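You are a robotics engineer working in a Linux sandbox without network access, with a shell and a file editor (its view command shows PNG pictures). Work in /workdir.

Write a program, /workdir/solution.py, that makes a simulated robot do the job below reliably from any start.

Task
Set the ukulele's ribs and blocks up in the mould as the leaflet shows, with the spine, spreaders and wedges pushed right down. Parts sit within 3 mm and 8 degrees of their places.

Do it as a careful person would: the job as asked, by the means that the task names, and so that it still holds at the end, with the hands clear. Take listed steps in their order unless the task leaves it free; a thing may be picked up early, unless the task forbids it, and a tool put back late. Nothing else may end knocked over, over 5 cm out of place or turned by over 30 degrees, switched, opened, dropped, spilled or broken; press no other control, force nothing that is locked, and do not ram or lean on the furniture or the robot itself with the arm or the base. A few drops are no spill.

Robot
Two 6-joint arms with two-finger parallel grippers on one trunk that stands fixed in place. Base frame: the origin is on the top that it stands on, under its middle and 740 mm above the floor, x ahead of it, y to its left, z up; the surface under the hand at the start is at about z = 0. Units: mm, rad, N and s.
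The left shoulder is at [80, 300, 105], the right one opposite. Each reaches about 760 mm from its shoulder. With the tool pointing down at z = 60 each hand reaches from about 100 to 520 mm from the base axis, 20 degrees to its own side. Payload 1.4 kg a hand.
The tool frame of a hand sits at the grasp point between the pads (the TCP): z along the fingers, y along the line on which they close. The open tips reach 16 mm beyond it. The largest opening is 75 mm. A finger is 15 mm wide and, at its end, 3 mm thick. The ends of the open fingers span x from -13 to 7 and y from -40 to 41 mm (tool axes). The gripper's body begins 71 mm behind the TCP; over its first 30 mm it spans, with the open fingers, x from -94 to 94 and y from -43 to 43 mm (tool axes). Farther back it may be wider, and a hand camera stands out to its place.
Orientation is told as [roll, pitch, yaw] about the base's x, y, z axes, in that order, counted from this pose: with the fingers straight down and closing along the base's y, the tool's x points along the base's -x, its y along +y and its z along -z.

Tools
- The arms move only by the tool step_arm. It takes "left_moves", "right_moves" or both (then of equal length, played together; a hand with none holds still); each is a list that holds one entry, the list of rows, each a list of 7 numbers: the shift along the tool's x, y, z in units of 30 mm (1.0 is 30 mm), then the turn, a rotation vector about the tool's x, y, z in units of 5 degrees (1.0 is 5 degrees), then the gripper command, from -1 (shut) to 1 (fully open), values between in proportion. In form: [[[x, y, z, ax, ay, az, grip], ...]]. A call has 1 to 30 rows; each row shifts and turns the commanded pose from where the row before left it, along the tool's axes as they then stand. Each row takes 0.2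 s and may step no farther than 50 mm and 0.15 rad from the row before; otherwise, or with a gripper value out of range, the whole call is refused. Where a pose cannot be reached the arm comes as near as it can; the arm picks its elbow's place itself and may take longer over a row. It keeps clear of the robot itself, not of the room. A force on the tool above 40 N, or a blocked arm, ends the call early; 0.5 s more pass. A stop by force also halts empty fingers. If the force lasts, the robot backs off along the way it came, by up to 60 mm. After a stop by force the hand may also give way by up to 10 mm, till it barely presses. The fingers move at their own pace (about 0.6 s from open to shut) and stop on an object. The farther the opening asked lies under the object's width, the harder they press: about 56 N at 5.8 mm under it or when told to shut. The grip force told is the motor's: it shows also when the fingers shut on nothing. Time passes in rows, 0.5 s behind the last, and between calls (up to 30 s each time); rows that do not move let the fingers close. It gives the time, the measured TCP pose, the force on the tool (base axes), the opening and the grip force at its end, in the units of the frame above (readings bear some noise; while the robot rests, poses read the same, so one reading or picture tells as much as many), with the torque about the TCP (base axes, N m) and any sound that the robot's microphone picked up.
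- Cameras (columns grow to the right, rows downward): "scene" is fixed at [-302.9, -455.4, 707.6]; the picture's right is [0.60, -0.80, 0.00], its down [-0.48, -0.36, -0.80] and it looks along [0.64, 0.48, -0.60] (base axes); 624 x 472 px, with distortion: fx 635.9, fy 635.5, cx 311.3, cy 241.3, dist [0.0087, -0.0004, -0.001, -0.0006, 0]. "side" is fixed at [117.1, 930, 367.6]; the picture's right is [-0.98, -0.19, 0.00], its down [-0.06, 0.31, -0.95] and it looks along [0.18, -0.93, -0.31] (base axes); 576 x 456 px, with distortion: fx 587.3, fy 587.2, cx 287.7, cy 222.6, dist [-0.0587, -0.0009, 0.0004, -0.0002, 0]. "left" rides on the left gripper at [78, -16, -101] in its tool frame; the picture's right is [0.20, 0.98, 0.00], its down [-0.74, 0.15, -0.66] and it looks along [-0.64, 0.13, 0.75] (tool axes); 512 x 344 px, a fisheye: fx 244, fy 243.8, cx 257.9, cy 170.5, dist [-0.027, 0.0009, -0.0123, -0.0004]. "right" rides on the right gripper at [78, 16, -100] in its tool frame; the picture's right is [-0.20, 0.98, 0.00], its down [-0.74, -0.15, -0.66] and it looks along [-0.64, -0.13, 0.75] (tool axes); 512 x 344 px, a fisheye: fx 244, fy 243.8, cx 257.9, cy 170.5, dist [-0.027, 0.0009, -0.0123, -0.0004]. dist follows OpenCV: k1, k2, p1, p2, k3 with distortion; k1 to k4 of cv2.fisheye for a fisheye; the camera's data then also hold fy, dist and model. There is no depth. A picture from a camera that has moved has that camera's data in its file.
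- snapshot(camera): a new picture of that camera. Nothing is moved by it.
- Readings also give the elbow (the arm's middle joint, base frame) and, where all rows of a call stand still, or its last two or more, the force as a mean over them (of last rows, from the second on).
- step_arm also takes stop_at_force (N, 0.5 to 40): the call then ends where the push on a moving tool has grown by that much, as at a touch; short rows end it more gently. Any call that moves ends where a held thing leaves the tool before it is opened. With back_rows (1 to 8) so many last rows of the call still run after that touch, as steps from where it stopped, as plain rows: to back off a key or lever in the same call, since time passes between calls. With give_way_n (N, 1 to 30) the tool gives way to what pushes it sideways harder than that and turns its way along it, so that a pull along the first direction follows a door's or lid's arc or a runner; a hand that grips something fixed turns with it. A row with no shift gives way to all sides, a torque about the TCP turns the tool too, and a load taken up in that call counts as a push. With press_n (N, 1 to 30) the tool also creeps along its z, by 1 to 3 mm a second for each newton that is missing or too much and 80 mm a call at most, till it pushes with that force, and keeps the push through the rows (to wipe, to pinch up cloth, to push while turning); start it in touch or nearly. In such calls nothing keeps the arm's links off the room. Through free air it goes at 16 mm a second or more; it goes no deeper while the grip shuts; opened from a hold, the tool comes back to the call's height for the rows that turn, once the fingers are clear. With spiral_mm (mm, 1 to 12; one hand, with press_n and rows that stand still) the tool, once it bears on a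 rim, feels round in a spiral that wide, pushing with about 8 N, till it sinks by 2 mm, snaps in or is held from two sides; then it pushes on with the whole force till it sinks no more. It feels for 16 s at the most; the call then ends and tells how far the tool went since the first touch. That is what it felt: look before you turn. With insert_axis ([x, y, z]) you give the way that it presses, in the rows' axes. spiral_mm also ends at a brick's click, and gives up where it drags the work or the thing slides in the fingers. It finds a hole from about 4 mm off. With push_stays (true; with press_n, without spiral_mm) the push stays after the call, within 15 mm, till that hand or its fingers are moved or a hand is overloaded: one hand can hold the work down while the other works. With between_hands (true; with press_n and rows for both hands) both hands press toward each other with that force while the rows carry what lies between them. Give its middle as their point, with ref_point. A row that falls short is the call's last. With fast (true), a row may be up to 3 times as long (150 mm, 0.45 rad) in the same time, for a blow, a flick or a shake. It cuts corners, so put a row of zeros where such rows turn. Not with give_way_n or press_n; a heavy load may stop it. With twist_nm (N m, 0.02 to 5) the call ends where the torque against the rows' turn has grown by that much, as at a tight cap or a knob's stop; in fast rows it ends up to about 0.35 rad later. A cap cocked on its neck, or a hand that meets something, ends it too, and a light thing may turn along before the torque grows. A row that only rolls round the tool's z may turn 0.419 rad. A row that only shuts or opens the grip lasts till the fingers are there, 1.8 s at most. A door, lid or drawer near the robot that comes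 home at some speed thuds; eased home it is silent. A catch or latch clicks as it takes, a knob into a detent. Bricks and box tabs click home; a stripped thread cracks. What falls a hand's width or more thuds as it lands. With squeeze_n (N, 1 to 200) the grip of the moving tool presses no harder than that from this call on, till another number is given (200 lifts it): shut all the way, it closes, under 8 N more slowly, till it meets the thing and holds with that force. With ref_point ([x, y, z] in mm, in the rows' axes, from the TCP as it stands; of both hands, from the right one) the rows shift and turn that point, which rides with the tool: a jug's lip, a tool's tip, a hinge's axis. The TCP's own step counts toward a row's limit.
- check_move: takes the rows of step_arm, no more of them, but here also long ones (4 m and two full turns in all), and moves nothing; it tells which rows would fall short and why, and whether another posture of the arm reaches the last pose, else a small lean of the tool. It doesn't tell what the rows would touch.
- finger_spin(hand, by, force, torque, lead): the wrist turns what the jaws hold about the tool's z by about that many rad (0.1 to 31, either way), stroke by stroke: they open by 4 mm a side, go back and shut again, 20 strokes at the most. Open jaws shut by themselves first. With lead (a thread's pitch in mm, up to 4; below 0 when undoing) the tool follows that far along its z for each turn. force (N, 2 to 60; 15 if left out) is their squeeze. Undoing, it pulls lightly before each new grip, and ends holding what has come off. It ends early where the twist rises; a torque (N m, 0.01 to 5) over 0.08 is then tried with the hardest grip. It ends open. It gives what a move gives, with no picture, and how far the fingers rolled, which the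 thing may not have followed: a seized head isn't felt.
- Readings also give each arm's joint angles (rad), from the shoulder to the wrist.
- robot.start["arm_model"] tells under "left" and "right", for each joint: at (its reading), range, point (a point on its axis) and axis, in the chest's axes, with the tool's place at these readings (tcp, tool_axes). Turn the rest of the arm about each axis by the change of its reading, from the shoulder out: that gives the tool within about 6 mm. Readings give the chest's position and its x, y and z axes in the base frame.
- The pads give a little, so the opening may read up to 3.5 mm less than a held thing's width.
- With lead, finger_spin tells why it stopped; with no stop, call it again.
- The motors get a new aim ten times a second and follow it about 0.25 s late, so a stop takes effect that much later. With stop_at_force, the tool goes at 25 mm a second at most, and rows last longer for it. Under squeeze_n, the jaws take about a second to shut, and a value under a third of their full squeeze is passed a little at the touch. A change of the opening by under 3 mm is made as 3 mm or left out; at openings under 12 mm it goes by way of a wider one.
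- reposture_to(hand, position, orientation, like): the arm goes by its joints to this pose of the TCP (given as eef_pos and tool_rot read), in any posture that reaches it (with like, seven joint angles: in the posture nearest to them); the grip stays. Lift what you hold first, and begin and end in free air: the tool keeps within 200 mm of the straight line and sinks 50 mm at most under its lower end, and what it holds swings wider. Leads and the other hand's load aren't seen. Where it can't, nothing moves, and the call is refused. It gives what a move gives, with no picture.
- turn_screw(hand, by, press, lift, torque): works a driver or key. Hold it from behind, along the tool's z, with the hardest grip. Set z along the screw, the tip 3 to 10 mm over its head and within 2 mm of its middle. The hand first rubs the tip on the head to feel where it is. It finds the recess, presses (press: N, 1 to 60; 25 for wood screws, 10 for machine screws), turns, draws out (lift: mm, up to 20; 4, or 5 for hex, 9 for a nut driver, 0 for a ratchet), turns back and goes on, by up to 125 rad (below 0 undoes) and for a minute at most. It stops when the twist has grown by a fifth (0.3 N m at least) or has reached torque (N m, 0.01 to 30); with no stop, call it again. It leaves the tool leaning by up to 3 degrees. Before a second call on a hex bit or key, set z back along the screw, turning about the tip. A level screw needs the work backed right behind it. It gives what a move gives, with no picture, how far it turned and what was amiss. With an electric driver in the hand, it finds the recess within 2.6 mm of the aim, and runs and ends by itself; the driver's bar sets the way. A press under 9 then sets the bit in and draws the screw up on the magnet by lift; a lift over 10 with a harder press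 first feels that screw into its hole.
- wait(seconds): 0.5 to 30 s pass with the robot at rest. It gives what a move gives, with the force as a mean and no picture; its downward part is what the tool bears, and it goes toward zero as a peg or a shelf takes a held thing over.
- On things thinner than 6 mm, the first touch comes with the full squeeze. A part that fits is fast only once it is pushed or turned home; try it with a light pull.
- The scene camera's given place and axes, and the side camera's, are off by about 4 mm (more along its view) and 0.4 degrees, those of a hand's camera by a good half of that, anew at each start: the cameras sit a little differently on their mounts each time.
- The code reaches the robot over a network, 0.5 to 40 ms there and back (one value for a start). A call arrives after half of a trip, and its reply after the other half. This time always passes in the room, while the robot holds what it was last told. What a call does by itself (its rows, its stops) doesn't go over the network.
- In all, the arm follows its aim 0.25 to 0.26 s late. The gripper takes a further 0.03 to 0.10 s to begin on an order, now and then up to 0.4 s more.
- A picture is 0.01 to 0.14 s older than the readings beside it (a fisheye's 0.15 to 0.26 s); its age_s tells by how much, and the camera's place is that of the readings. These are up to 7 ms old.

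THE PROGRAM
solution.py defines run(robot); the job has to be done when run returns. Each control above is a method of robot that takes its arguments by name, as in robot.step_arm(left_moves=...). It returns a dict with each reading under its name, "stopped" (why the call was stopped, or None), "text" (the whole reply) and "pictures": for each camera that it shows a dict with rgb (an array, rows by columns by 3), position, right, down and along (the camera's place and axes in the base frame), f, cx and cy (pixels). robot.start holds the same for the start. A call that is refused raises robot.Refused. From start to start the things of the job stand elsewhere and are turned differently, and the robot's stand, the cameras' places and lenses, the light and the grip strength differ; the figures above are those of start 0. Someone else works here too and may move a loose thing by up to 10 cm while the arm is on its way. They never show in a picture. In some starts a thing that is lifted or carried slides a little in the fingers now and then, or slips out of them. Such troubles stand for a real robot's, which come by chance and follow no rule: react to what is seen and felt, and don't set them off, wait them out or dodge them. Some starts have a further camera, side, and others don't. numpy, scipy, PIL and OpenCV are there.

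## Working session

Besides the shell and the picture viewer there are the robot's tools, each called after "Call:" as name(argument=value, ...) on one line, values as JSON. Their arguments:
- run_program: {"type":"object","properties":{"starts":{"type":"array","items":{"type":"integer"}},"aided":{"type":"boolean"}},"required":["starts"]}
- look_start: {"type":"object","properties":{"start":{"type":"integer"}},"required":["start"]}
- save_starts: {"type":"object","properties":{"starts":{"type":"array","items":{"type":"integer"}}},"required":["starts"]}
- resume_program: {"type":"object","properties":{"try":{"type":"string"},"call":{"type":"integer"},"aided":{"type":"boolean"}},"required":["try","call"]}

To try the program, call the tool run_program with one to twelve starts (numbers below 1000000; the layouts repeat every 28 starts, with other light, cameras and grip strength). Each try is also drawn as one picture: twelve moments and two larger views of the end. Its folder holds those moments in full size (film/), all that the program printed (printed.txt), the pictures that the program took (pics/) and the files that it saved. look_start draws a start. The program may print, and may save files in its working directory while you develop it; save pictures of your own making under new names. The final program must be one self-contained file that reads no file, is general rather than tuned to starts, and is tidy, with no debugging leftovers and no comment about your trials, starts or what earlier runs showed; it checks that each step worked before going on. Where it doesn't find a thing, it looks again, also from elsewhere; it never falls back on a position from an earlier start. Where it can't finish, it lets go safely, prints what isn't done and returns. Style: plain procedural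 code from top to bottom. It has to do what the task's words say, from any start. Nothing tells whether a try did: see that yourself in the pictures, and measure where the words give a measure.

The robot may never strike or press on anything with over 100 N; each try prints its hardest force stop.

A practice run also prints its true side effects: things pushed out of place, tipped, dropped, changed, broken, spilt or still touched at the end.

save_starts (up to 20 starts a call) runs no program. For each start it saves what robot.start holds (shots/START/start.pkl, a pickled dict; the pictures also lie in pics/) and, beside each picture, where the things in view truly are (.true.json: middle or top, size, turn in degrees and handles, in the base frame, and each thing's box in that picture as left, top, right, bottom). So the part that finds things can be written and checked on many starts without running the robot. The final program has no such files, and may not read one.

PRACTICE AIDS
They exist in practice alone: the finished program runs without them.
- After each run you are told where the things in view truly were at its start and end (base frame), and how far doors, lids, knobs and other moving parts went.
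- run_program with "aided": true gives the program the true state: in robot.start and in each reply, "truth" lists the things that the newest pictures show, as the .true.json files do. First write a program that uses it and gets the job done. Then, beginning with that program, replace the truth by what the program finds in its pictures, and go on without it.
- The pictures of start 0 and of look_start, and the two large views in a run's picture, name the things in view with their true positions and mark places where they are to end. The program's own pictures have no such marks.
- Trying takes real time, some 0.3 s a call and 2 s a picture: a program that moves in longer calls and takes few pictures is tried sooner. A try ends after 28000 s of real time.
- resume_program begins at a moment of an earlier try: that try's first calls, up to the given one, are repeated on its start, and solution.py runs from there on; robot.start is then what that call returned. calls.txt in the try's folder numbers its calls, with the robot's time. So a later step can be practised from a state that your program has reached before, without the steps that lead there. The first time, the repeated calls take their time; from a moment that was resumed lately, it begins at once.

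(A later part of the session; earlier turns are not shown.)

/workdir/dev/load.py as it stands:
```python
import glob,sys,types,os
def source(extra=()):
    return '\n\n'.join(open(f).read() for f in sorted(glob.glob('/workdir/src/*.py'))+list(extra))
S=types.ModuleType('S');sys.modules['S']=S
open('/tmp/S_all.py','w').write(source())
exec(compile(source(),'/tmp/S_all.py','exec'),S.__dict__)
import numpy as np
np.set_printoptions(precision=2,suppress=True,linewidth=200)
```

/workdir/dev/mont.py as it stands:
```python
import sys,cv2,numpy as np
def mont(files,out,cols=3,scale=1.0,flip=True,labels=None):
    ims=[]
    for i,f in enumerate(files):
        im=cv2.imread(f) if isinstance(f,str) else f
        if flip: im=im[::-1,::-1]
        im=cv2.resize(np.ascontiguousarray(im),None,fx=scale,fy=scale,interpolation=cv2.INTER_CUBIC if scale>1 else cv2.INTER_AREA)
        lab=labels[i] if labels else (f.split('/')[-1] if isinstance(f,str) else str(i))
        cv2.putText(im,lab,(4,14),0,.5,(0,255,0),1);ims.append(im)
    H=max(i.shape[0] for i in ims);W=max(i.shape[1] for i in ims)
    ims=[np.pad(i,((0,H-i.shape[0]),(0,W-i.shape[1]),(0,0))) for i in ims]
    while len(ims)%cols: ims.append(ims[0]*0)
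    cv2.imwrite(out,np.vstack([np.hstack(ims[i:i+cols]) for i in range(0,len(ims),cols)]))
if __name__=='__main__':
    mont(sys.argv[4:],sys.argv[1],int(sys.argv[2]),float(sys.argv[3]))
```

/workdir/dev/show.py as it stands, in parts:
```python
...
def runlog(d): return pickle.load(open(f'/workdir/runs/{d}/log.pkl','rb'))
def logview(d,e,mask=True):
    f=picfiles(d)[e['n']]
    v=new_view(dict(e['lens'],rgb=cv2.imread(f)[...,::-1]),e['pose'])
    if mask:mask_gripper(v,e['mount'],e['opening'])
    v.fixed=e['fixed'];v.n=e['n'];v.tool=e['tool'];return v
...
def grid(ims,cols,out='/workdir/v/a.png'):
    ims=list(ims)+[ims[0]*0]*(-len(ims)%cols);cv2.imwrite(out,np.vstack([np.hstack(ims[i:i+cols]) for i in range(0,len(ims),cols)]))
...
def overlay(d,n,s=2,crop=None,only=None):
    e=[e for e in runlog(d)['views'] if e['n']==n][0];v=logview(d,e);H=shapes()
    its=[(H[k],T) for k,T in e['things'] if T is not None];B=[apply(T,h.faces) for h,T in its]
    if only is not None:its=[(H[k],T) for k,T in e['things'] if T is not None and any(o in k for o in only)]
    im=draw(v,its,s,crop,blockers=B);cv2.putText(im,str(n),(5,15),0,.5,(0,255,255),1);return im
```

```bash
cd /workdir; cat src/70_planning.py src/75_handling.py; cat dev/tail*.py | head -170; ls dev
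```

```text
# ---------------------------------------------------------------------------------------------
# Choosing a hand and a grip
# ---------------------------------------------------------------------------------------------

STANDOFF = 45.0
TILTS = np.radians([0, *np.outer([8, 16, 24, 28, 32, 36, 40, 44], [1, -1]).ravel()])
LEAST_ROOM = 2.0
PAD = 7.0
AWKWARD = 6.0


def handles(part):
    """Where the part can be taken: a frame on its top with y across it, the width there, the
    depths to which the fingertips may reach, and a cost."""
    length, thickness, height = np.ptp(part.shape.points, axis=0)
    if part.kind == "rib":
        line = rib_line(np.sign(part.goal[Y, 3]), RIB_THICKNESS / 2)
        for k in range(30, 45):
            heading = np.arctan2(*(line[k + 1] - line[k - 1])[::-1])
            yield (shift(*line[k], height) @ spin(Z, heading), RIB_THICKNESS, (14, 12),
                   0.15 * abs(k - 38))
    elif part.kind in ("block", "wedge"):
        across_mould = part.kind == "block"
        for turned, width, span in ((True, length, thickness), (False, thickness, length)):
            for x in (0, -3, 3, *[4 - span / 2, span / 2 - 4] * bool(span > 20)):
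                yield (shift(z=height) @ spin(Z, turned * np.pi / 2) @ shift(x), width,
                       (34, 28, 22, 16, 11), 3 * (turned != across_mould) + 0.1 * abs(x))
    else:
        for x in (0, -12, 12, -23, 23, -30, 30) if part.kind == "spreader" else (-4, -12, -20, -30):
            yield shift(x, 0, height), thickness, (26, 22, 18, 14, 11), 0.04 * abs(x)


def grips(part):
    """The tool's poses in the part's frame, with their widths and costs."""
    options = [(top @ turn @ DOWN @ shift(z=depth - PAD) @ spin(Y, tilt) @ shift(z=PAD - FINGERTIP),
                width, cost + 4 * tilt ** 2 + 25 / depth)
               for top, width, depths, cost in handles(part)
               for turn in (np.eye(4), HALF_TURN) for tilt in TILTS for depth in depths]
    return [np.array(column) for column in zip(*options)]


def backed_off(tools, distance, sidling=False):
    """The tool poses drawn straight up. Close to its own foot an arm cannot do that, and has to
    sidle: it draws a tilted tool mostly sideways, and turns it upright on the way."""
    if not sidling:
        return shift(z=distance) @ tools
    away = unit(-tools[..., :3, Z] * [1, 1, 0]) * 0.8 + [0, 0, 0.45]
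    righting = -0.0045 * np.sign(tools[..., Z, X])
    return frame(np.eye(3), distance * away) @ tools @ spin(Y, distance * righting)


def way_in(tool, distance, sidling=False):
    """Poses on the tool's way to this pose from a distance."""
    return np.array([backed_off(tool, d, sidling) for d in (distance, distance / 2, 14, 6, 0)])


def awkwardness(arm, tools, distance, sidling=False):
    """A cost for working at these tool poses and backing off; infinite if out of reach."""
    joints = joints_for(arm, np.stack([tools, backed_off(tools, distance, sidling)]))
    room = joint_room(arm, joints).min(0)
    stretch = np.nan_to_num(joints[..., 2]).min(0)
    from_body = body_room(arm, joints).min(0)
    cost = (10 * np.maximum(0, 0.15 - room) + 3 * np.maximum(0, 0.8 - stretch)
            + 0.08 * np.maximum(0, LIKELY_FREE - from_body))
    return np.where((room > 0.03) & (from_body > -10), cost, np.inf)


def taking_costs(job, arm, part, source, holds):
    """The awkwardness of taking the part at source by each hold, and whether to sidle."""
    tools, lift = source @ holds, rise_to_clear(job, part, source)
    straight, sidling = awkwardness(arm, tools, lift), awkwardness(arm, tools, lift, True) + 2
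    sidling[(np.abs(tools[..., Z, X]) < 0.2) | (lift > STANDOFF) | (part.kind == "wedge")] = np.inf
    return np.minimum(straight, sidling), sidling < straight


def room_along(points, tools, opening):
    """The hand's least clearance at these poses."""
    return min(clearance(points, tool, opening, enough=8.0) for tool in tools)


def tightness(room):
    return np.inf if room < LEAST_ROOM else 0.06 * max(0, 6 - room) ** 2


def rise_to_clear(job, part, pose):
    """How far the part has to be above this pose to be clear of the mould and all in it."""
    outline = cKDTree(apply(pose, part.shape.points)[:, :2])
    around = np.vstack([apply(thing.pose, thing.shape.skin) for thing in assembly(job)])
    near = outline.query(around[:, :2], distance_upper_bound=15)[0] < 15
    return max(STANDOFF, around[near, Z].max(initial=0) + 10 - pose[Z, 3])


def plan_carry(job, part, source, targets):
    """The cheapest way for one hand to take the part at source and set it down at a target."""
    holds, widths, costs = grips(part)
    lift, rise = (rise_to_clear(job, part, pose) for pose in (source, targets[0]))
    options = []
    for arm in job.arms:
        taking, sidling = taking_costs(job, arm, part, source, holds)
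        for target in targets:
            total = costs + taking + awkwardness(arm, target @ holds, rise)
            options += [SimpleNamespace(arm=arm, hold=holds[k], width=widths[k], cost=total[k],
                                        sidling=sidling[k], source=source, target=target)
                        for k in np.flatnonzero(np.isfinite(total))]
    points = {arm.name: obstacles(job, arm, [part]) for arm in job.arms}
    best, least = None, np.inf
    for plan in sorted(options, key=lambda plan: plan.cost):
        if plan.cost >= least:
            break
        near, load = points[plan.arm.name], (part.shape, inverse(plan.hold))
        taking = way_in(source @ plan.hold, lift, plan.sidling)
        placing = way_in(plan.target @ plan.hold, rise)
        plan.cost += tightness(min(room_along(near, placing, plan.width + gap) for gap in (8, 0)))
        if plan.cost >= least or plan.sidling and clearance(near, taking[0], plan.width, load) < 6:
            continue
        plan.cost, plan.opening = min(
            (plan.cost + tightness(room_along(near, taking, plan.width + gap)) + 0.05 * (20 - gap),
             plan.width + gap) for gap in (20, 14, 9))
        for tools in (taking, placing):
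            plan.cost += crampedness(job, plan.arm, tools) if plan.cost < least else 0.0
        if plan.cost < least:
            best, least = plan, plan.cost
    return best


def goal_poses(part):
    return [part.goal, part.goal @ HALF_TURN][:1 + part.reversible]


def free_spots(job, part):
    """Poses in which the part could stand on the table, well clear of all else."""
    x, y, yaw = job.chance.uniform([-280, -290, -np.pi], [130, 290, np.pi], (3000, 3)).T
    spots = (shift(x, y) @ spin(Z, yaw))[x > job.arms[0].base[X, 3] + 130]
    points = np.vstack([obstacles(job, arm, [part]) for arm in job.arms])
    standing = cKDTree(points[points[:, Z] < ABOVE_PARTS, :2])
    outlines = apply(spots, part.shape.points[::12])[..., :2]
    return spots[standing.query(outlines, distance_upper_bound=25)[0].min(1) > 25][:250]


def resting_place(job, arm):
    """A free spot at which the hand can stand up what it holds."""
    spots, hold = free_spots(job, arm.held), inverse(arm.in_hand)
    costs = awkwardness(arm, spots @ hold, STANDOFF)
    points = obstacles(job, arm)
    for spot in spots[np.argsort(costs)[:np.isfinite(costs).sum()]]:
        tools = way_in(spot @ hold, STANDOFF)
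        if room_along(points, tools, arm.opening + 9) > 6 and crampedness(job, arm, tools) == 0:
            return spot
    raise Setback("there is no free place to put it down")


def stopovers(job, part):
    """Free spots, the likeliest to suit both a first and a second carry first."""
    spots = free_spots(job, part)
    holds, _, costs = (column[::4] for column in grips(part))
    first, second = np.full((2, len(spots)), np.inf)
    for arm in job.arms:
        there = costs + awkwardness(arm, spots[:, None] @ holds, STANDOFF)
        taking = taking_costs(job, arm, part, part.pose, holds)[0]
        first = np.minimum(first, (there + taking).min(1))
        for goal in goal_poses(part):
            second = np.minimum(second, (there + awkwardness(arm, goal @ holds, 70.0)).min(1))
    return spots[np.argsort(first + second)]


def relays(job, part):
    """Plans for carrying the part to a stopover, each with the cost of the carry on from there."""
    for spot in stopovers(job, part)[:12]:
        second = plan_carry(job, part, spot, goal_poses(part))
        first = second and plan_carry(job, part, part.pose, [spot])
        if first:
            first.cost += second.cost + 1
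            yield first


def plan_move(job, part):
    """Plan the part's next carry: to its goal or, where no one grip suits both ends of the
    way, to a place on the table."""
    direct = plan_carry(job, part, part.pose, goal_poses(part))
    plans = [direct] if direct else []
    if part.kind != "wedge" and not (direct and direct.cost < AWKWARD):
        plans += itertools.islice(relays(job, part), 3)
    if not plans:
        raise Setback("no hand can take it and reach its place")
    return min(plans, key=lambda plan: plan.cost)
# ---------------------------------------------------------------------------------------------
# Taking, carrying and letting go
# ---------------------------------------------------------------------------------------------

FRESH_GRIP = np.array([2.0, 0.4, 0.8, 0.006, 0.005, 0.04])
FIRM_GRIP = np.array([0.3, 0.2, 0.3, 0.002, 0.002, 0.003])
SLIPPED_GRIP = np.array([4.0, 0.4, 5.0, 0.008, 0.08, 0.02])
JUST_LET_GO = np.array([2.0, 2.0, 2.0, 0.02, 0.02, 0.02])
PAD_GIVE = 0.9


def set_fingers(job, arm, opening):
    arm.grip = grip_value(opening)
    send(job, arm, [present_command(arm)] * 3)


def back_off(job, arm, distance, sidling=False):
    glide(job, arm, backed_off(where_is(arm), distance, sidling), 6.0)


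def approach(job, part, plan):
    """Bring the open fingers round the part, looking on the way."""
    def aim(distance):
        return backed_off(part.pose @ plan.hold, distance, plan.sidling)

    arm = plan.arm
    take_turn(job, arm)
    arm.grip = grip_value(plan.opening)
    above = joints_for(arm, aim(rise_to_clear(job, part, part.pose)))
    for joints in (raised(arm, above), above):
        if np.abs(joints - arm.joints).max() > 0.05:
            travel(job, arm, joints)
            check_places(job, look(job, arm))
    glide(job, arm, aim(STANDOFF - 15))
    found = fit_widely(look(job, arm), part.shape, part.pose, NEAR_LAST_SEEN, part.pose,
                       blockers(job, part))
    if found.quality < 0.3:
        lose(part)
        raise Setback("it is not under the hand")
    part.pose = found.pose
    if room_along(obstacles(job, arm, [part]), way_in(aim(0), 20, plan.sidling), plan.opening) < 0:
        raise Setback("there is no room for the fingers")
    glide(job, arm, aim(STANDOFF - 22), 4.0)
    glide(job, arm, aim(0), 4.0)
    if norm((where_is(arm) - aim(0))[:3, 3]) > 7:
        raise Setback("the fingers did not get round it")


def take(job, part, plan):
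    """Grip the part, measure how it lies in the hand while it still stands, and lift it."""
    arm = plan.arm
    approach(job, part, plan)
    set_fingers(job, arm, 0.0)
    if not -2.0 + (part.kind == "wedge") < plan.width - PAD_GIVE - arm.opening < 1.3:
        crosswise = part.kind == "wedge" and min(WEDGE) - 3 < arm.opening < max(WEDGE)
        set_fingers(job, arm, plan.opening)
        if crosswise:
            part.pose = part.pose @ spin(Z, np.pi / 2)
        else:
            lose(part)
        raise Setback("the fingers did not close on it as they should")
    off = untwist(inverse(part.pose @ plan.hold) @ where_is(arm)) * [1, 0, 1, 0, 1, 0]
    arm.held, arm.in_hand = part, inverse(plan.hold @ twist(off))
    view = look(job, arm, touching=True)
    found = fit_widely(view, part.shape, part.pose, FRESH_GRIP, view.tool, blockers(job, part))
    part.pose, arm.in_hand = found.pose, inverse(view.tool) @ found.pose
    back_off(job, arm, rise_to_clear(job, part, part.pose), plan.sidling)
    watch(job, arm)


def watch(job, arm, touching=False):
    """Look where the held part is, and notice if it has slid in the fingers."""
    part, view = arm.held, look(job, arm, touching)
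    if arm.opening < 0.4:
        raise Setback("it has slipped out of the fingers")
    hiding = blockers(job, part)
    firm = fit([view], part.shape, part.pose, FIRM_GRIP, view.tool, hiding, (1.0, 0.8))
    slid = fit_widely(view, part.shape, part.pose, SLIPPED_GRIP, view.tool, hiding, 0.45)
    if slid.count > 30 and slid.quality > max(firm.quality + 0.1, 0.4):
        part.pose, arm.in_hand = slid.pose, inverse(view.tool) @ slid.pose


def bring_to(job, arm, pose):
    """Move the held part straight to a pose."""
    glide(job, arm, pose @ inverse(arm.in_hand), 4.0)


def displacement(pose, goal, point):
    """The shift and turn, in the mould's axes, of the point of a part that goal puts at point."""
    return untwist(shift(*-point) @ pose @ inverse(goal) @ shift(*point))


def steer(job, arm, pose, point, tolerance):
    """Bring the held part to a pose, until the camera shows this point of it in its place."""
    for _ in range(4):
        bring_to(job, arm, pose)
        watch(job, arm)
        off = displacement(arm.held.pose, pose, point)
        if np.abs(off[:2]).max() < tolerance and abs(off[Z]) < 3:
            break


def push(job, arm, start, end, force, point):
    """Lead the held part from one pose to another while it pushes at a point with a force."""
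    poses = np.vstack([[start] * 3, between(start, end, 3.0)])
    path = joints_for(arm, poses @ inverse(arm.trim @ arm.in_hand))
    follow(job, arm, path, deflection(arm, path[-1], force, point))
    arm.held.pose = where_is(arm) @ arm.in_hand


def carry_over(job, arm, target):
    part = arm.held
    hover = shift(z=rise_to_clear(job, part, target)) @ target
    travel(job, arm, joints_for(arm, hover @ inverse(arm.in_hand)))
    watch(job, arm)


def let_go(job, arm):
    """Open the fingers and draw them up; give the part's pose as it then shows."""
    part = arm.held
    set_fingers(job, arm, arm.opening + 9)
    arm.held = None
    back_off(job, arm, STANDOFF)
    return fit_widely(look(job, arm), part.shape, part.pose, JUST_LET_GO, part.pose,
                      blockers(job, part))


def put_down(job, arm, spot):
    """Stand the held part on the table."""
    part = arm.held
    carry_over(job, arm, spot)
    steer(job, arm, shift(z=8) @ spot, spot[:3, 3], 3.0)
    push(job, arm, shift(z=8) @ spot, shift(z=-1) @ spot, (0, 0, -2), spot[:3, 3])
    part.pose = upright(part.pose, spot[Z, 3])
    found = let_go(job, arm)
    part.pose = upright(found.pose, spot[Z, 3])
    if found.quality < 0.3:
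        lose(part)
# ---- development tail: logging and checkpoints (never part of the final program) ----
import pickle as _pk, time as _time, os as _os, sys as _sys, glob as _glob, traceback as _tb
np.set_printoptions(precision=2, suppress=True, linewidth=200)
_L = dict(views=[], moves=[], notes=[]); _N = [0]; _J = [None]
def _six(T):
    v = untwist(T); return np.r_[v[:3], np.degrees(v[3:])]
class _Robot:
    def __init__(s, r): s._r = r; s.start = r.start; s.Refused = r.Refused; s.truth = r.start.get('truth')
    def __getattr__(s, k):
        f = getattr(s._r, k)
        def g(**kw):
            out = f(**kw); _N[0] += 1
            if 'truth' in out: s.truth = out['truth']
            if out.get('stopped'): print(f'   [{_N[0]}] STOP', out['stopped'][:230])
            if 'sound' in out.get('text', '') or 'microphone' in out.get('text', ''): print(f'   [{_N[0]}] SOUND', [l for l in out['text'].split('\n') if 'sound' in l or 'microphone' in l])
            if k == 'step_arm' and 'out of reach' in out.get('text', ''): print(f'   [{_N[0]}] REACH', [l for l in out['text'].split('\n') if 'out of reach' in l])
            return out
        return g
def _state(job): return [(t.name, None if t.pose is None else t.pose.copy()) for t in job.things]
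_send = send
def send(job, arm, commands, **o):
    q0 = arm.joints; _J[0] = job
    try: _send(job, arm, commands, **o)
    finally:
      r = job.reply; h = arm.name
      _L['moves'].append(dict(n=_N[0], arm=h, cmd=np.array(commands[-1]), q0=q0, q=arm.joints, F=r[h + '_wrist_force'], M=r[h + '_wrist_torque'], op=arm.opening, t=r['t'], stop=r['stopped'], tool=where_is(arm), rows=len(commands)))
_look = look
def look(job, arm, touching=False):
    pred = where_is(arm); v = _look(job, arm, touching)
    _L['views'].append(dict(n=_N[0], arm=arm.name, lens=v.lens, pose=v.pose, tool=v.tool, pred=pred, mount=arm.mount, opening=arm.opening, fixed=v.fixed, quality=v.quality, count=v.count, things=_state(job), held=arm.held and arm.held.name, in_hand=arm.in_hand, q=arm.joints, slack=arm.slack, truth=job.robot.truth, base=arm.base @ twist(arm.errors[0]), touching=touching, joints=[a.joints for a in job.arms]))
    v.n = _N[0]
    if _VERBOSE: print(f'   [{_N[0]}] look {arm.name} q={v.quality:.2f} n={v.count:.0f} {"fixed" if v.fixed else "FREE"}', _six(inverse(pred) @ v.tool))
    return v
def _checkpoint(job, tag):
    r = job.robot; job.robot = None
    _pk.dump((job, _N[0]), open(f'ck_{_N[0]:04d}_{tag.replace(" ", "_")}.pkl', 'wb')); job.robot = r
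    print(f'== checkpoint call {_N[0]} t={job.reply["t"]} {tag}')
def _resume(robot):
    d, n = open('/workdir/dev/resume.txt').read().split()
    job, n = _pk.load(open(_glob.glob(f'/workdir/runs/{d}/ck_{int(n):04d}_*.pkl')[0], 'rb'))
    assert abs(job.reply['t'] - robot.start['t']) < 31, 'wrong checkpoint'
    job.robot = robot; _N[0] = n; return job
def _finish():
    _pk.dump(_L, open('log.pkl', 'wb'))
_VERBOSE = True

def _err(P, ref):
    if (ref[:3, 0] @ P[:3, 0]) < 0: P = P @ HALF_TURN
    return _six(shift(*-ref[:3, 3]) @ P @ inverse(ref) @ shift(*ref[:3, 3]))
def _fmt(e): return ' '.join(f'{v:5.1f}' for v in e)
def _pos(job, arm, tag, ref=None, probe=False):
    v = look(job, arm); p = arm.held; ref = p.goal if ref is None else ref; e = _err(p.pose, ref); x = ''
    if probe:
        f = fit([v], p.shape, p.pose, SLIPPED_GRIP, v.tool, blockers(job, p)); x = f' | free {_fmt(_err(f.pose, ref))} q{f.quality:.2f} n{f.count:.0f}'
    print(f' [{_N[0]}] {tag:9s}{_fmt(e)} q{v.quality:.2f}{"" if v.fixed else "FREE"} F{np.array(job.reply[arm.name + "_wrist_force"]).round().astype(int)}{x}')
    return e
__pycache__
ba0.py
ba2.pkl
base0.py
build.py
bundle.py
cam0.py
cand.pkl
ed.py
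edge0.py
ex10.py
ex11.py
ex12.py
ex13.py
ex14.py
ex2.py
ex3.py
ex4.py
ex5.py
ex6.py
ex7.py
ex8.py
ex9.py
exlib.py
full.py
kin0.py
load.py
mont.py
mould0.py
parts0.py
reach2.pkl
reach_s.pkl
resume.txt
show.py
summ.py
t1.py
t10.py
t11.py
t12.py
t13.py
t2.py
t20.py
t21.py
t22.py
t23.py
t24.py
t25.py
t26.py
t27.py
t3.py
t30.py
t31.py
t4.py
t40.py
t41.py
t42.py
t43.py
t5.py
t50.py
t51.py
t52.py
t53.py
t54.py
t55.py
t6.py
t7.py
t8.py
t9.py
tail.py
```

```bash
cd /workdir; cat dev/full.py; cat dev/build.py; cat dev/show.py; cat dev/summ.py; grep -n "" runs/036_start101/trace.txt | sed -n 1,140p | cut -c1-170
```

```text
# ---- dev: whole run with a trace ----
_VERBOSE = False
_T = []
def _tr(*a): _T.append(f'[{_N[0]}] ' + ' '.join(str(x) for x in a))
_print = print
def print(*a): _tr('PRINT', *a); _print(f'[{_N[0]}]', *a)
def _wrap(name, before=None, after=None):
    f = globals()[name]
    def g(*a, **k):
        if before: before(*a, **k)
        r = f(*a, **k)
        if after: after(r, *a, **k)
        return r
    globals()[name] = g
def _F(job, arm): return np.array(job.reply[arm.name + '_wrist_force']).round().astype(int)
def _plan(r, job, part):
    h = (r.target @ r.hold); tilt = np.degrees(np.arccos(-h[2, 2]))
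    _tr('PLAN', part.name, r.arm.name, f'cost {r.cost:.1f} tilt {tilt:.0f}{" sidling" * bool(r.sidling)} tcp', r.hold[:3, 3].round(1), 'open', round(r.opening), 'w', round(r.width, 1), 'src', _six(r.source)[[0, 1, 5]].round(), 'tgt', _six(r.target)[[0, 1, 2, 5]].round())
_wrap('plan_move', after=_plan)
def _watch(r, job, arm, touching=False):
    p = arm.held; v = _L['views'][-1]
    _tr('   watch', _fmt(_err(p.pose, p.goal)), f'q{v["quality"]:.2f}/{v["count"]:.0f}{"" if v["fixed"] else " FREE"} op{arm.opening:.1f}', _F(job, arm), 'ih', _fmt(_six(inverse(_IH[0]) @ arm.in_hand)) if _IH[0] is not None and np.abs(_IH[0] - arm.in_hand).max() > 1e-9 else '')
    _IH[0] = arm.in_hand.copy()
_IH = [None]
def _w0(job, arm, touching=False): _IH[0] = arm.in_hand.copy()
_wrap('watch', _w0, _watch)
_wrap('take', after=lambda r, job, part, plan: _tr('TAKEN', part.name, 'off plan', _fmt(_six(plan.hold @ plan.arm.in_hand)), 'op', plan.arm.opening))
_wrap('pass_gate', lambda job, arm, goal, gate, aside: _tr('  gate rise', round(gate.rise, 1), 'aside', np.round(aside, 1)), lambda r, *a: _tr('  ->', 'passed' if r else 'FAILED'))
_wrap('let_go', after=lambda r, job, arm: _tr('LETGO', f'q{r.quality:.2f}/{r.count:.0f}', _fmt(_six(r.pose))))
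_wrap('check_seated', after=lambda r, job, arm, part, goal, found: _tr('SEATED', part.name, _fmt(_err(part.pose, goal)), 't', job.reply['t']))
_wrap('find_again', lambda job, thing: _tr('FIND_AGAIN', thing.name))
_wrap('find_missing', after=lambda r, job, *a: _tr('FOUND', [(t.name, None if t.pose is None else (*_six(t.pose)[[0, 1, 5]].round().astype(int).tolist(), round(float(getattr(t, 'likeness', 0)), 2))) for t in job.parts + job.holders if not t.seated]))
_wrap('install', lambda job, part: _checkpoint(job, part.name))
def _checkpoint(job, tag):
    r = job.robot; job.robot = None
    _pk.dump((job, _N[0]), open(f'ck_{_N[0]:04d}_{tag.replace(" ", "_")}.pkl', 'wb')); job.robot = r
    _tr('== checkpoint t', job.reply['t'], tag)
_run = run
def run(robot):
    robot = _Robot(robot); t0 = _time.process_time()
    try:
        if robot.start['t'] > 1:
            job = _resume(robot); _J[0] = job
            for p, q in zip(job.parts, list_parts()): p.shape, p.goal = q.shape, q.goal
            globals().update(new_job=lambda robot: job, set_out=lambda job: None)
            _f, _s = find_missing, survey
            def s1(*a): globals()['survey'] = _s
            def f1(*a): globals()['find_missing'] = _f
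            globals().update(survey=s1, find_missing=f1)
            _i = install
            globals()['install'] = lambda job, part: None if part.seated else _i(job, part)
        _run(robot)
    except Exception:
        print(_tb.format_exc())
    finally:
        _print('calls', _N[0], 'cpu', round(_time.process_time() - t0), 't', _J[0].reply['t'])
        open('trace.txt', 'w').write('\n'.join(_T) + '\n'); _finish()
import sys,glob
s='\n\n'.join(open(f).read() for f in sorted(glob.glob('/workdir/src/*.py'))+['/workdir/dev/'+a+'.py' for a in sys.argv[1:]])
compile(s,'solution.py','exec');open('/workdir/solution.py','w').write(s);print(len(s.split('\n')),'lines')
import builtins,dis,types
ns={};exec(compile(s,'solution.py','exec'),ns)
def walk(c):
    for i in dis.get_instructions(c):
        if i.opname=='LOAD_GLOBAL' and i.argval not in ns and not hasattr(builtins,i.argval):print('UNDEFINED',i.argval,'in',c.co_name)
    for k in c.co_consts:
        if isinstance(k,types.CodeType):walk(k)
walk(compile(s,'solution.py','exec'))
for f in sorted(glob.glob('/workdir/src/*.py')):
    for n,l in enumerate(open(f)):
        if len(l)>101:print('LONG',f[13:],n+1)
import load
from S import *
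from mont import mont
import pickle,json,glob
def rgb(view):
    return np.clip(view.colours[...,:3]@np.linalg.inv(CHANNELS[:3]).T,0,255).astype(np.uint8)
def draw(view,items,s=2,crop=None,blockers=None,flip=True,mask=False):
    """items: (shape,pose)"""
    im=rgb(view)[...,::-1].copy()
    if mask: im[view.usable==0]=im[view.usable==0]//2+np.array([60,0,60],np.uint8)
    im=cv2.resize(im,None,fx=s,fy=s,interpolation=cv2.INTER_CUBIC)
    B=[apply(T,h.faces) for h,T in items] if blockers is None else blockers
    for h,T in items:
        i=visible_edges(view,h,T,B)
        for u in np.round((project(view,apply(T,h.points[i]))+.5)*s-.5).astype(int): cv2.circle(im,(int(u[0]),int(u[1])),1 if s>2 else 0,(255,255,0),-1)
    if flip and view.lens['model']=='fisheye': im=im[::-1,::-1]
    if crop: im=im[int(crop[1]*s):int(crop[3]*s),int(crop[0]*s):int(crop[2]*s)]
    return np.ascontiguousarray(im)
def start(s): return pickle.load(open(f'/workdir/shots/{s}/start.pkl','rb'))
def truth(s):
    seen={}
    for f in sorted(glob.glob(f'/workdir/shots/{s%28}/pics/*.true.json')):
        for t in json.load(open(f))['things']: seen[(t['name'],tuple(t['centre']))]=t
    return list(seen.values())
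def mouldxy(s):
    w=np.array([t['centre'] for t in truth(s) if 'wedge' in t['name']]).mean(0)
    return np.array([w[0]-65,w[1],0])
def six(T):
    v=untwist(T);return np.r_[v[:3],np.degrees(v[3:])]
import os
def runlog(d): return pickle.load(open(f'/workdir/runs/{d}/log.pkl','rb'))
def logview(d,e,mask=True):
    f=picfiles(d)[e['n']]
    v=new_view(dict(e['lens'],rgb=cv2.imread(f)[...,::-1]),e['pose'])
    if mask:mask_gripper(v,e['mount'],e['opening'])
    v.fixed=e['fixed'];v.n=e['n'];v.tool=e['tool'];return v
@functools.lru_cache(None)
def picfiles(d):
    calls=[l.split() for l in open(f'/workdir/runs/{d}/calls.txt')];n=[int(c[0]) for c in calls if 'snapshot' in c[3]]
    F=sorted((f for f in glob.glob(f'/workdir/runs/{d}/pics/*.png') if int(os.path.basename(f).split('_')[0])>0),key=lambda f:int(os.path.basename(f).split('_')[0]))
    return dict(zip(n[::-1],F[::-1]))
def surveyviews(d):
    L={e['n']:e for e in runlog(d)['views']};V=[]
    for n,T,f in pickle.load(open(f'/workdir/runs/{d}/views.pkl','rb')):v=logview(d,L[n]);v.pose=T;v.fixed=f;V.append(v)
    return V,dict(L[n]['things'])
def truepose(s,key):
    t=[t for t in truth(s) if key in t['name']][0];c=np.array(t['centre'])-mouldxy(s);return shift(c[0],c[1])@spin(Z,np.radians(t['yaw']))
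def grid(ims,cols,out='/workdir/v/a.png'):
    ims=list(ims)+[ims[0]*0]*(-len(ims)%cols);cv2.imwrite(out,np.vstack([np.hstack(ims[i:i+cols]) for i in range(0,len(ims),cols)]))
@functools.lru_cache(None)
def shapes():
    P={p.name:p.shape for p in list_parts()};P.update(mould=mould_shape(),leaflet=leaflet_shape(),holder=block_shape(*HOLDER));P['wedge holder']=P['holder'];return P
def overlay(d,n,s=2,crop=None,only=None):
    e=[e for e in runlog(d)['views'] if e['n']==n][0];v=logview(d,e);H=shapes()
    its=[(H[k],T) for k,T in e['things'] if T is not None];B=[apply(T,h.faces) for h,T in its]
    if only is not None:its=[(H[k],T) for k,T in e['things'] if T is not None and any(o in k for o in only)]
    im=draw(v,its,s,crop,blockers=B);cv2.putText(im,str(n),(5,15),0,.5,(0,255,255),1);return im
import sys,glob,re
for d in sorted(glob.glob(f'/workdir/runs/{sys.argv[1]}*')):
    out=[];cur=None
    for l in open(d+'/trace.txt'):
        n=l.split(']')[0][1:]
        if '== checkpoint' in l: out.append(f'\n  {n}:{l.split(" ",5)[5].strip()}:')
        elif 'PLAN' in l:
            m=re.search(r'(left|right) cost (\S+) tilt (\d+)',l);out.append(f'[{m[1][0]} c{m[2]} t{m[3]}]')
        elif '-> passed' in l: out.append('+')
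        elif '-> FAILED' in l: out.append('x')
        elif 'PRINT' in l and 'REACH' in l: out.append('R')
        elif 'PRINT Trouble' in l: out.append(f'<{n} '+l.split(': ',1)[1].strip()[:32]+'>')
        elif 'FIND_AGAIN' in l: out.append('?')
        elif 'PRINT' in l and 'STOP' not in l: out.append('\n  '+l.strip()[:70])
    s=''.join(out)
    if len(sys.argv)<3: s=re.sub(r'\n  \d+:[a-z ]+:\[[^\]]*\]\++(?=\n)','',s)
    print(d.split('/')[-1],s)
1:[61] FOUND [('left rib', (0, 189, 0, 0.59)), ('right rib', (-1, -188, 0, 0.63)), ('neck block', (11, -215, -108, 0.53)), ('tail block', (-48, 278, 178, 0.63)), ('spine'
2:[61] == checkpoint t 142.2 left rib
3:[61] PLAN left rib left cost 1.8 tilt 0 tcp [-6.5 12.5 56.8] open 23 w 2.6 src [ -0. 189.  -0.] tgt [ 0. 50. 14.  0.]
4:[73]    watch   1.0 141.0  28.9  -0.1  -0.7  -2.5 q0.79/517 op1.5 [ 0  0 -3] ih 
5:[73] TAKEN left rib off plan  -1.9   0.7  -0.4   0.1   0.1  -2.6 op 1.5
6:[75]    watch   0.1  -1.4  45.7   0.5   0.1   0.3 q0.84/530 op1.5 [-4  2 -3] ih 
7:[75]   gate rise 35.6 aside [ 1.5 -3. ]
8:[77]    watch   0.3  -2.0  44.4   0.2  -1.5   0.0 q0.83/531 op1.5 [ 5 -2  0] ih 
9:[79]    watch   1.6  -2.7  42.1   0.1  -1.9   0.1 q0.83/527 op1.5 [ 5 -1  2] ih 
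10:[81]    watch   0.2  -2.0  32.5   0.1  -2.0   0.0 q0.83/511 op1.5 [ 5 -1  1] ih 
11:[85]    watch  -0.8  -0.0  24.9  -0.3   0.9  -0.2 q0.83/505 op1.5 [-5  0 -2] ih 
12:[85]   -> passed
13:[89]    watch  -0.1  -0.0   0.3  -0.3   0.2  -0.4 q0.86/447 op1.5 [-5  1 -1] ih 
14:[92] LETGO q0.60/83   0.4  49.9  14.4  -0.0  -0.4  -0.5
15:[92] SEATED left rib   0.4  -0.1   0.0   0.0   0.0  -0.5 t 210.6
16:[92] == checkpoint t 210.6 right rib
17:[92] PLAN right rib left cost 3.3 tilt 16 tcp [-30.6 -25.3  56.5] open 23 w 2.6 src [  -1. -188.    0.] tgt [  0. -50.  14.   0.]
18:[102]    watch  -2.4 -141.5  30.2  -1.9  -0.2   5.2 q0.72/297 op2.3 [-2  8 -3] ih 
19:[102] TAKEN right rib off plan  -1.2   2.6  -4.0  -0.1  -0.3   4.7 op 2.3
20:[104]    watch  -2.8   2.4  62.0   0.3   0.5  -0.2 q0.71/534 op2.3 [ 2 -3  0] ih 
21:[104]   gate rise 54.8 aside [ 1.5 -3.5]
22:[106]    watch  -0.5  -3.4  62.2  -0.0  -1.8   0.2 q0.73/551 op2.3 [1 0 2] ih 
23:[108]    watch   1.1  -2.8  60.8   0.4  -1.9   0.0 q0.72/552 op2.3 [-1  1  1] ih 
24:[110]    watch  -0.1  -3.5  51.5   0.4  -1.4  -0.3 q0.71/552 op2.3 [ 2 -5  1] ih 
25:[110]   -> passed
26:[110]   gate rise 35.6 aside [ 1.5 -0.3]
27:[112]    watch   1.1  -1.2  42.5  -0.1  -1.6  -0.1 q0.68/528 op2.3 [ 2 -4  0] ih 
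28:[114]    watch   3.7   1.2  37.8  -0.1  -3.5   0.8 q0.70/500 op2.3 [ 3 -3  2] ih   1.5  -0.2   1.0   0.1  -1.3   0.6
29:[118]    watch   1.7   1.7  28.1   0.9  -2.0  -0.1 q0.68/500 op2.3 [-2  4  1] ih   2.5  -0.1   0.0   0.5  -2.3  -0.5
30:[118]   -> passed
31:[122]    watch   7.1   4.7  22.2   4.7 -10.4  -0.6 q0.59/513 op2.3 [-4 -2 13] ih   9.8   4.2  14.0   4.9 -10.9  -0.6
32:[125]    watch   7.8   7.1  20.7   4.5  -9.8   0.1 q0.61/422 op1.9 [ 0 -3 15] ih   8.3   3.7   8.1   4.7  -9.9  -0.5
33:[125] PRINT Trouble with the right rib: it does not go right down.
34:[128]    watch -188.0 157.5  24.0  -2.0   1.3  70.6 q0.71/585 op1.5 [-1  0  2] ih  -3.0  -2.5  -5.6  -1.2   1.1  -0.2
35:[130]    watch -184.5 163.6  -7.3   0.1  -0.3  69.9 q0.73/513 op1.5 [0 1 2] ih 
36:[134] LETGO q0.62/168 -188.5 113.9  -1.2  -0.9   0.3  71.2
37:[140] PLAN right rib left cost 2.1 tilt 8 tcp [-10.6 -15.2  56.7] open 23 w 2.6 src [-189.  114.   71.] tgt [  0. -50.  14.   0.]
38:[152]    watch -186.7 162.5  30.6  -0.4   0.1  74.2 q0.67/350 op1.9 [ 0  0 -3] ih 
39:[152] TAKEN right rib off plan  -0.8   0.9   1.2   0.3   0.1   3.0 op 1.9
40:[154]    watch   5.1  -5.7  64.2  -0.8  -0.6  -0.4 q0.73/591 op1.9 [-2  3 -3] ih 
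41:[154]   gate rise 54.8 aside [ 1.5 -3.5]
42:[156]    watch  -0.6  -2.3  63.8  -0.3  -1.7  -0.0 q0.75/598 op1.9 [ 4 -4  2] ih 
43:[158]    watch   1.5  -3.2  62.9  -0.2  -2.1   0.1 q0.73/603 op1.5 [-2  5 -2] ih 
44:[160]    watch   2.2  -1.9  52.1   0.6  -1.8   0.1 q0.71/618 op1.5 [2 1 2] ih 
45:[160]   -> passed
46:[160]   gate rise 35.6 aside [ 1.5 -0.3]
47:[162]    watch   1.9  -0.5  46.4  -0.1  -2.6  -0.2 q0.56/616 op1.9 [ 1 -4  2] ih 
48:[164]    watch   1.8  -1.2  38.9   0.3  -2.3  -0.4 q0.57/572 op1.9 [ 0 -3  8] ih 
49:[168]    watch   2.0  -0.4  37.2  -0.2  -0.8   0.4 q0.59/532 op1.5 [-2  3  6] ih 
50:[168]   -> FAILED
51:[169]   gate rise 35.6 aside [ 1.6 -0.1]
52:[171]    watch   2.4   0.3  39.4   0.5  -2.3   0.1 q0.60/540 op1.9 [ 4 -4  2] ih 
53:[173]    watch   1.8  -1.3  41.5   0.1  -1.8  -0.4 q0.56/585 op1.9 [ 0  0 -4] ih 
54:[175]    watch   2.0  -1.1  38.7  -0.3  -2.2  -0.2 q0.57/569 op1.9 [ 2 -4  4] ih 
55:[179]    watch   3.3   5.2  29.7   2.5  -2.8   0.6 q0.58/481 op1.5 [-2  4  0] ih   2.4   1.1   1.2   1.3  -2.6   0.1
56:[179]   -> FAILED
57:[180]   gate rise 35.6 aside [ 1.4 -0.3]
58:[182]    watch   2.2   0.3  38.5   0.3  -1.9   0.2 q0.57/527 op1.5 [ 2 -5  0] ih 
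59:[184]    watch   1.7  -0.8  42.3   0.1  -1.8   0.2 q0.55/586 op1.5 [ 0 -1 -4] ih 
60:[186]    watch   2.1  -0.9  37.7  -0.7  -2.5  -0.0 q0.58/548 op1.5 [ 1 -5  3] ih 
61:[190]    watch   3.0   2.6  31.1   2.1  -2.9  -0.0 q0.56/501 op1.5 [-3  3  0] ih   2.7   1.3   1.8   1.5  -2.8  -0.1
62:[190]   -> passed
63:[194]    watch   3.8   7.4  23.3   7.4  -9.2  -0.7 q0.47/487 FREE op2.3 [-2 -4 17] ih   6.9   6.9   9.5   7.4  -9.0  -0.5
64:[197]    watch   4.0   7.7  22.2   6.3  -9.2  -0.9 q0.46/419 FREE op3.0 [ 2 -3 18] ih   5.8   4.9   5.9   6.3  -8.3  -0.8
65:[197] PRINT Trouble with the right rib: it does not go right down.
66:[200]    watch -163.4 -202.2  20.1  -2.6   0.3   9.5 q0.00/0 FREE op1.5 [-3  7 -2] ih  -1.8  -4.9  -4.4  -2.6  -0.0   0.3
67:[202]    watch -157.5 -189.7  -8.4   0.2  -0.4  10.0 q0.00/0 FREE op1.5 [0 0 1] ih   1.5  -0.3   0.8  -0.6  -0.3   0.8
68:[204]    watch -157.3 -192.1  -7.9   0.1  -0.2   9.6 q0.00/0 FREE op1.5 [-2  8 -2] ih 
69:[208] LETGO q0.56/195 -160.7 -240.4   2.7  -0.6   0.2   9.2
70:[208] PLAN right rib left cost 2.4 tilt 0 tcp [ 1.8 -7.4 56.8] open 23 w 2.6 src [-161. -240.    9.] tgt [  0. -50.  14.   0.]
71:[219]    watch -162.0 -186.6  30.1   0.3   0.5  12.8 q0.67/72 op2.7 [-4  6 -3] ih 
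72:[219] TAKEN right rib off plan   0.1   0.8   2.9   0.1  -0.2   4.5 op 2.7
73:[221]    watch  -5.0   7.3  61.0   1.0   1.1   0.0 q0.58/558 op2.7 [-2  2  0] ih 
74:[221]   gate rise 54.8 aside [ 1.5 -3.5]
75:[223]    watch   1.3  -2.8  60.4  -0.1  -1.9   0.4 q0.59/558 op2.7 [ 6 -2  2] ih 
76:[225]    watch   1.0  -2.6  52.5   0.0  -2.0  -0.2 q0.56/552 op2.7 [ 5 -4  2] ih 
77:[225]   -> passed
78:[225]   gate rise 35.6 aside [ 1.5 -0.3]
79:[227]    watch   1.8   1.0  41.8   0.2  -1.9  -0.2 q0.54/547 op2.7 [ 6 -3  2] ih 
80:[229]    watch   1.6   0.1  41.7   0.0  -2.0  -0.0 q0.55/546 op2.7 [ 5 -2  0] ih 
81:[231]    watch   2.0  -0.9  39.0  -0.5  -2.3   0.2 q0.53/541 op2.7 [ 5 -3  4] ih 
82:[235]    watch   0.9   0.0  35.3  -0.3   0.3  -0.2 q0.55/543 op2.7 [-5  2  3] ih  -0.7  -0.3  -0.4  -0.9   1.2   0.1
83:[235]   -> FAILED
84:[236]   gate rise 35.6 aside [ 1.1 -0.4]
85:[238]    watch   1.4  -0.5  42.0   0.1  -2.4   0.1 q0.55/571 op2.7 [ 6 -3  2] ih 
86:[240]    watch   1.3  -0.6  37.7  -0.4  -2.2  -0.1 q0.54/548 op2.7 [0 0 5] ih 
87:[244]    watch   0.6  -0.5  35.9  -0.0   0.4  -0.5 q0.56/578 op2.7 [-5  1  3] ih  -0.7  -0.6   0.4  -0.5   0.7  -0.4
88:[244]   -> FAILED
89:[245]   gate rise 35.6 aside [ 1.5 -0.8]
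90:[247]    watch   1.5  -0.7  42.0   0.0  -1.7  -0.0 q0.57/585 op2.7 [ 6 -4  1] ih 
91:[249]    watch   1.4  -0.8  39.0  -0.2  -2.3   0.0 q0.55/583 op2.7 [ 5 -3  3] ih 
92:[253]    watch   2.4   3.0  32.5   1.4  -1.6  -0.1 q0.59/585 op2.7 [-5  3  2] ih   1.4   0.4   0.0   0.3  -1.3   0.0
93:[253]   -> passed
94:[257]    watch   2.1   1.7  18.7   0.9  -3.8  -0.7 q0.61/548 op2.7 [-1  0 18] ih   1.4   0.9  -5.4   1.2  -2.4   0.4
95:[260]    watch   0.5   0.6  17.0   0.4  -1.8  -0.1 q0.64/561 op3.0 [-2 -1 18] ih   1.0   0.7  -3.3   0.5  -0.9   0.2
96:[260] PRINT Trouble with the right rib: it does not go right down.
97:[263]    watch -132.6 -75.4  26.4   0.8  -1.8 -36.6 q0.62/474 op2.7 [-2  4 -1] ih   3.7   1.9   6.8   1.4  -2.9   0.6
98:[265]    watch -129.0 -77.8  -8.0   0.5  -0.2 -36.7 q0.64/424 op2.7 [0 0 2] ih 
99:[269] LETGO q0.60/189 -132.1 -126.6  -0.9   0.0   0.5 -37.0
100:[269] PLAN right rib left cost 1.8 tilt 0 tcp [ -6.5 -12.5  56.8] open 23 w 2.6 src [-132. -127.  -37.] tgt [  0. -50.  14.   0.]
101:[282]    watch -132.3 -77.0  31.8   0.1  -0.1 -34.3 q0.58/283 op1.5 [ 0  0 -3] ih 
102:[282] TAKEN right rib off plan  -1.4  -0.4   2.7   0.2  -0.0   2.5 op 1.5
103:[284]    watch  -0.3   1.7  66.1   0.2  -0.0   0.4 q0.62/571 op1.5 [-3  4 -2] ih 
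104:[284]   gate rise 54.8 aside [ 1.5 -3.5]
105:[286]    watch   0.3  -3.5  59.8   0.3  -1.6  -0.4 q0.63/562 op1.5 [ 5 -4  2] ih 
106:[288]    watch   0.9  -3.0  51.6   0.2  -1.8  -0.1 q0.62/582 op1.5 [ 4 -4  2] ih 
107:[288]   -> passed
108:[288]   gate rise 35.6 aside [ 1.5 -0.3]
109:[290]    watch   2.2  -0.5  43.4   0.3  -2.1  -0.2 q0.51/593 op1.5 [ 3 -5  2] ih 
110:[292]    watch   1.8  -0.5  37.2  -0.2  -2.5  -0.2 q0.57/531 op1.5 [ 3 -4  2] ih 
111:[296]    watch   1.6  -0.0  36.6  -0.4  -0.8   0.5 q0.57/507 op1.5 [-3  2  4] ih 
112:[296]   -> FAILED
113:[297]   gate rise 35.6 aside [ 1.5 -0.3]
114:[299]    watch   1.6  -0.4  42.4  -0.1  -2.2   0.4 q0.52/595 op1.5 [ 4 -3  1] ih 
115:[301]    watch   2.1   0.9  33.0   0.1  -2.1  -0.1 q0.56/513 op1.5 [-1  1  3] ih 
116:[305]    watch   2.1   0.7  33.1   0.1  -1.5  -0.1 q0.58/507 op1.5 [-4  3  1] ih   0.8  -0.2  -0.7   0.1  -0.9  -0.1
117:[305]   -> FAILED
118:[306]   gate rise 35.6 aside [ 1.8 -0.3]
119:[308]    watch   2.0   0.0  41.1   0.0  -1.8  -0.1 q0.54/545 op1.5 [ 3 -3  2] ih 
120:[310]    watch   2.6   0.6  35.3  -0.1  -2.0   0.1 q0.59/511 op1.5 [ 5 -4  0] ih 
121:[314]    watch   1.7   0.9  32.9   0.4  -0.6  -0.1 q0.57/503 op1.5 [-4  3  1] ih 
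122:[314]   -> FAILED
123:[315]   gate rise 35.6 aside [ 0.6 -0.8]
124:[317]    watch   1.5  -2.2  44.8  -0.4  -2.1   0.0 q0.55/587 op1.5 [ 5 -4  1] ih 
125:[319]    watch   1.9  -1.1  44.0   0.1  -2.3   0.1 q0.55/591 op1.5 [0 1 1] ih 
126:[321]    watch   2.0  -0.7  43.3   0.9  -2.7  -0.3 q0.53/589 op1.5 [1 0 0] ih   0.8   1.1   1.1   0.8  -0.7  -0.0
127:[323]    watch   2.0  -1.4  42.9  -0.1  -2.3  -0.2 q0.56/573 op1.5 [ 3 -4  2] ih 
128:[325]    watch   2.2  -1.6  38.6  -0.2  -2.3  -0.0 q0.55/550 op1.5 [-1  0  5] ih 
129:[329]    watch   2.4  -0.7  36.6  -0.4  -0.9   0.4 q0.54/511 op1.5 [-3  2  3] ih 
130:[329]   -> FAILED
131:[330]   gate rise 35.6 aside [0.2 0.3]
132:[332]    watch   2.5   0.4  41.2  -0.1  -2.3   0.3 q0.56/525 op1.5 [ 5 -4  2] ih 
133:[334]    watch   2.1  -0.5  42.6  -0.2  -2.3  -0.3 q0.56/566 op1.5 [ 1  0 -3] ih 
134:[336]    watch   1.9  -0.9  43.4  -0.2  -2.3  -0.3 q0.56/573 op1.5 [ 2 -1 -3] ih 
135:[338]    watch   2.0  -1.2  44.1  -0.5  -2.4  -0.0 q0.56/587 op1.5 [ 2  0 -4] ih 
136:[340]    watch   1.9  -2.2  39.0  -0.7  -1.9   0.2 q0.57/557 op1.5 [ 3 -2  9] ih  -0.9   0.2   0.4   0.0   0.9  -0.0
137:[344]    watch   2.7   3.4  31.1   1.6  -2.4  -0.2 q0.57/478 op1.5 [-3  2  1] ih   1.9   0.1  -0.2   0.6  -2.2  -0.1
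138:[344]   -> passed
139:[348]    watch   7.9  12.1  17.7   7.3  -9.5  -0.3 q0.50/421 FREE op1.5 [ 3 -3 16] ih   7.9   6.2   6.3   6.7  -9.2  -0.7
140:[351]    watch   7.2   9.5  17.6   6.4  -9.6  -0.5 q0.42/400 FREE op1.5 [ 4  0 16] ih   7.1   4.3   4.3   5.6  -8.9  -0.3
```

```bash
cd /workdir/dev; cat > /tmp/a.py <<'E'
from show import *
d='036_start101'
ims=[]
for n in (110,114,118,122):
    e=[e for e in runlog(d)['views'] if e['n']==n][0];v=logview(d,e)
    ims.append(overlay(d,n,2,only=['rib']))
grid(ims,2)
E
PYTHONPATH=. python3 /tmp/a.py
```

```text
Traceback (most recent call last):
  File "/tmp/a.py", line 1, in <module>
    from show import *
  File "/workdir/dev/show.py", line 1, in <module>
    import load
  File "/workdir/dev/load.py", line 6, in <module>
    exec(compile(source(),'/tmp/S_all.py','exec'),S.__dict__)
    ~~~~^^^^^^^^^^^^^^^^^^^^^^^^^^^^^^^^^^^^^^^^^^^^^^^^^^^^^
  File "/tmp/S_all.py", line 12, in <module>
    import cv2
ModuleNotFoundError: No module named 'cv2'
```

View /workdir/v/a.png

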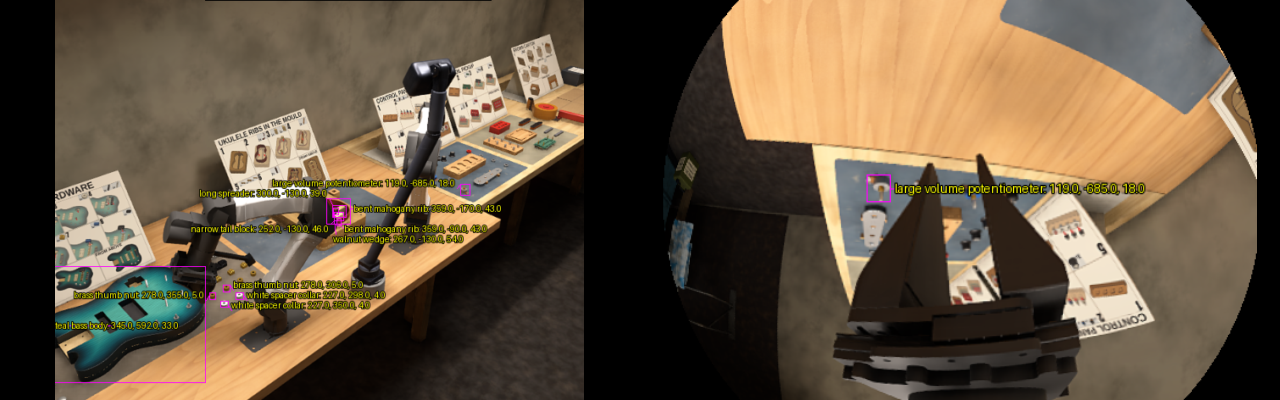

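```bash
cd /workdir/dev; echo $PYTHONPATH; PYTHONPATH=.:$PYTHONPATH python3 /tmp/a.py
```

```text
(no output)
```

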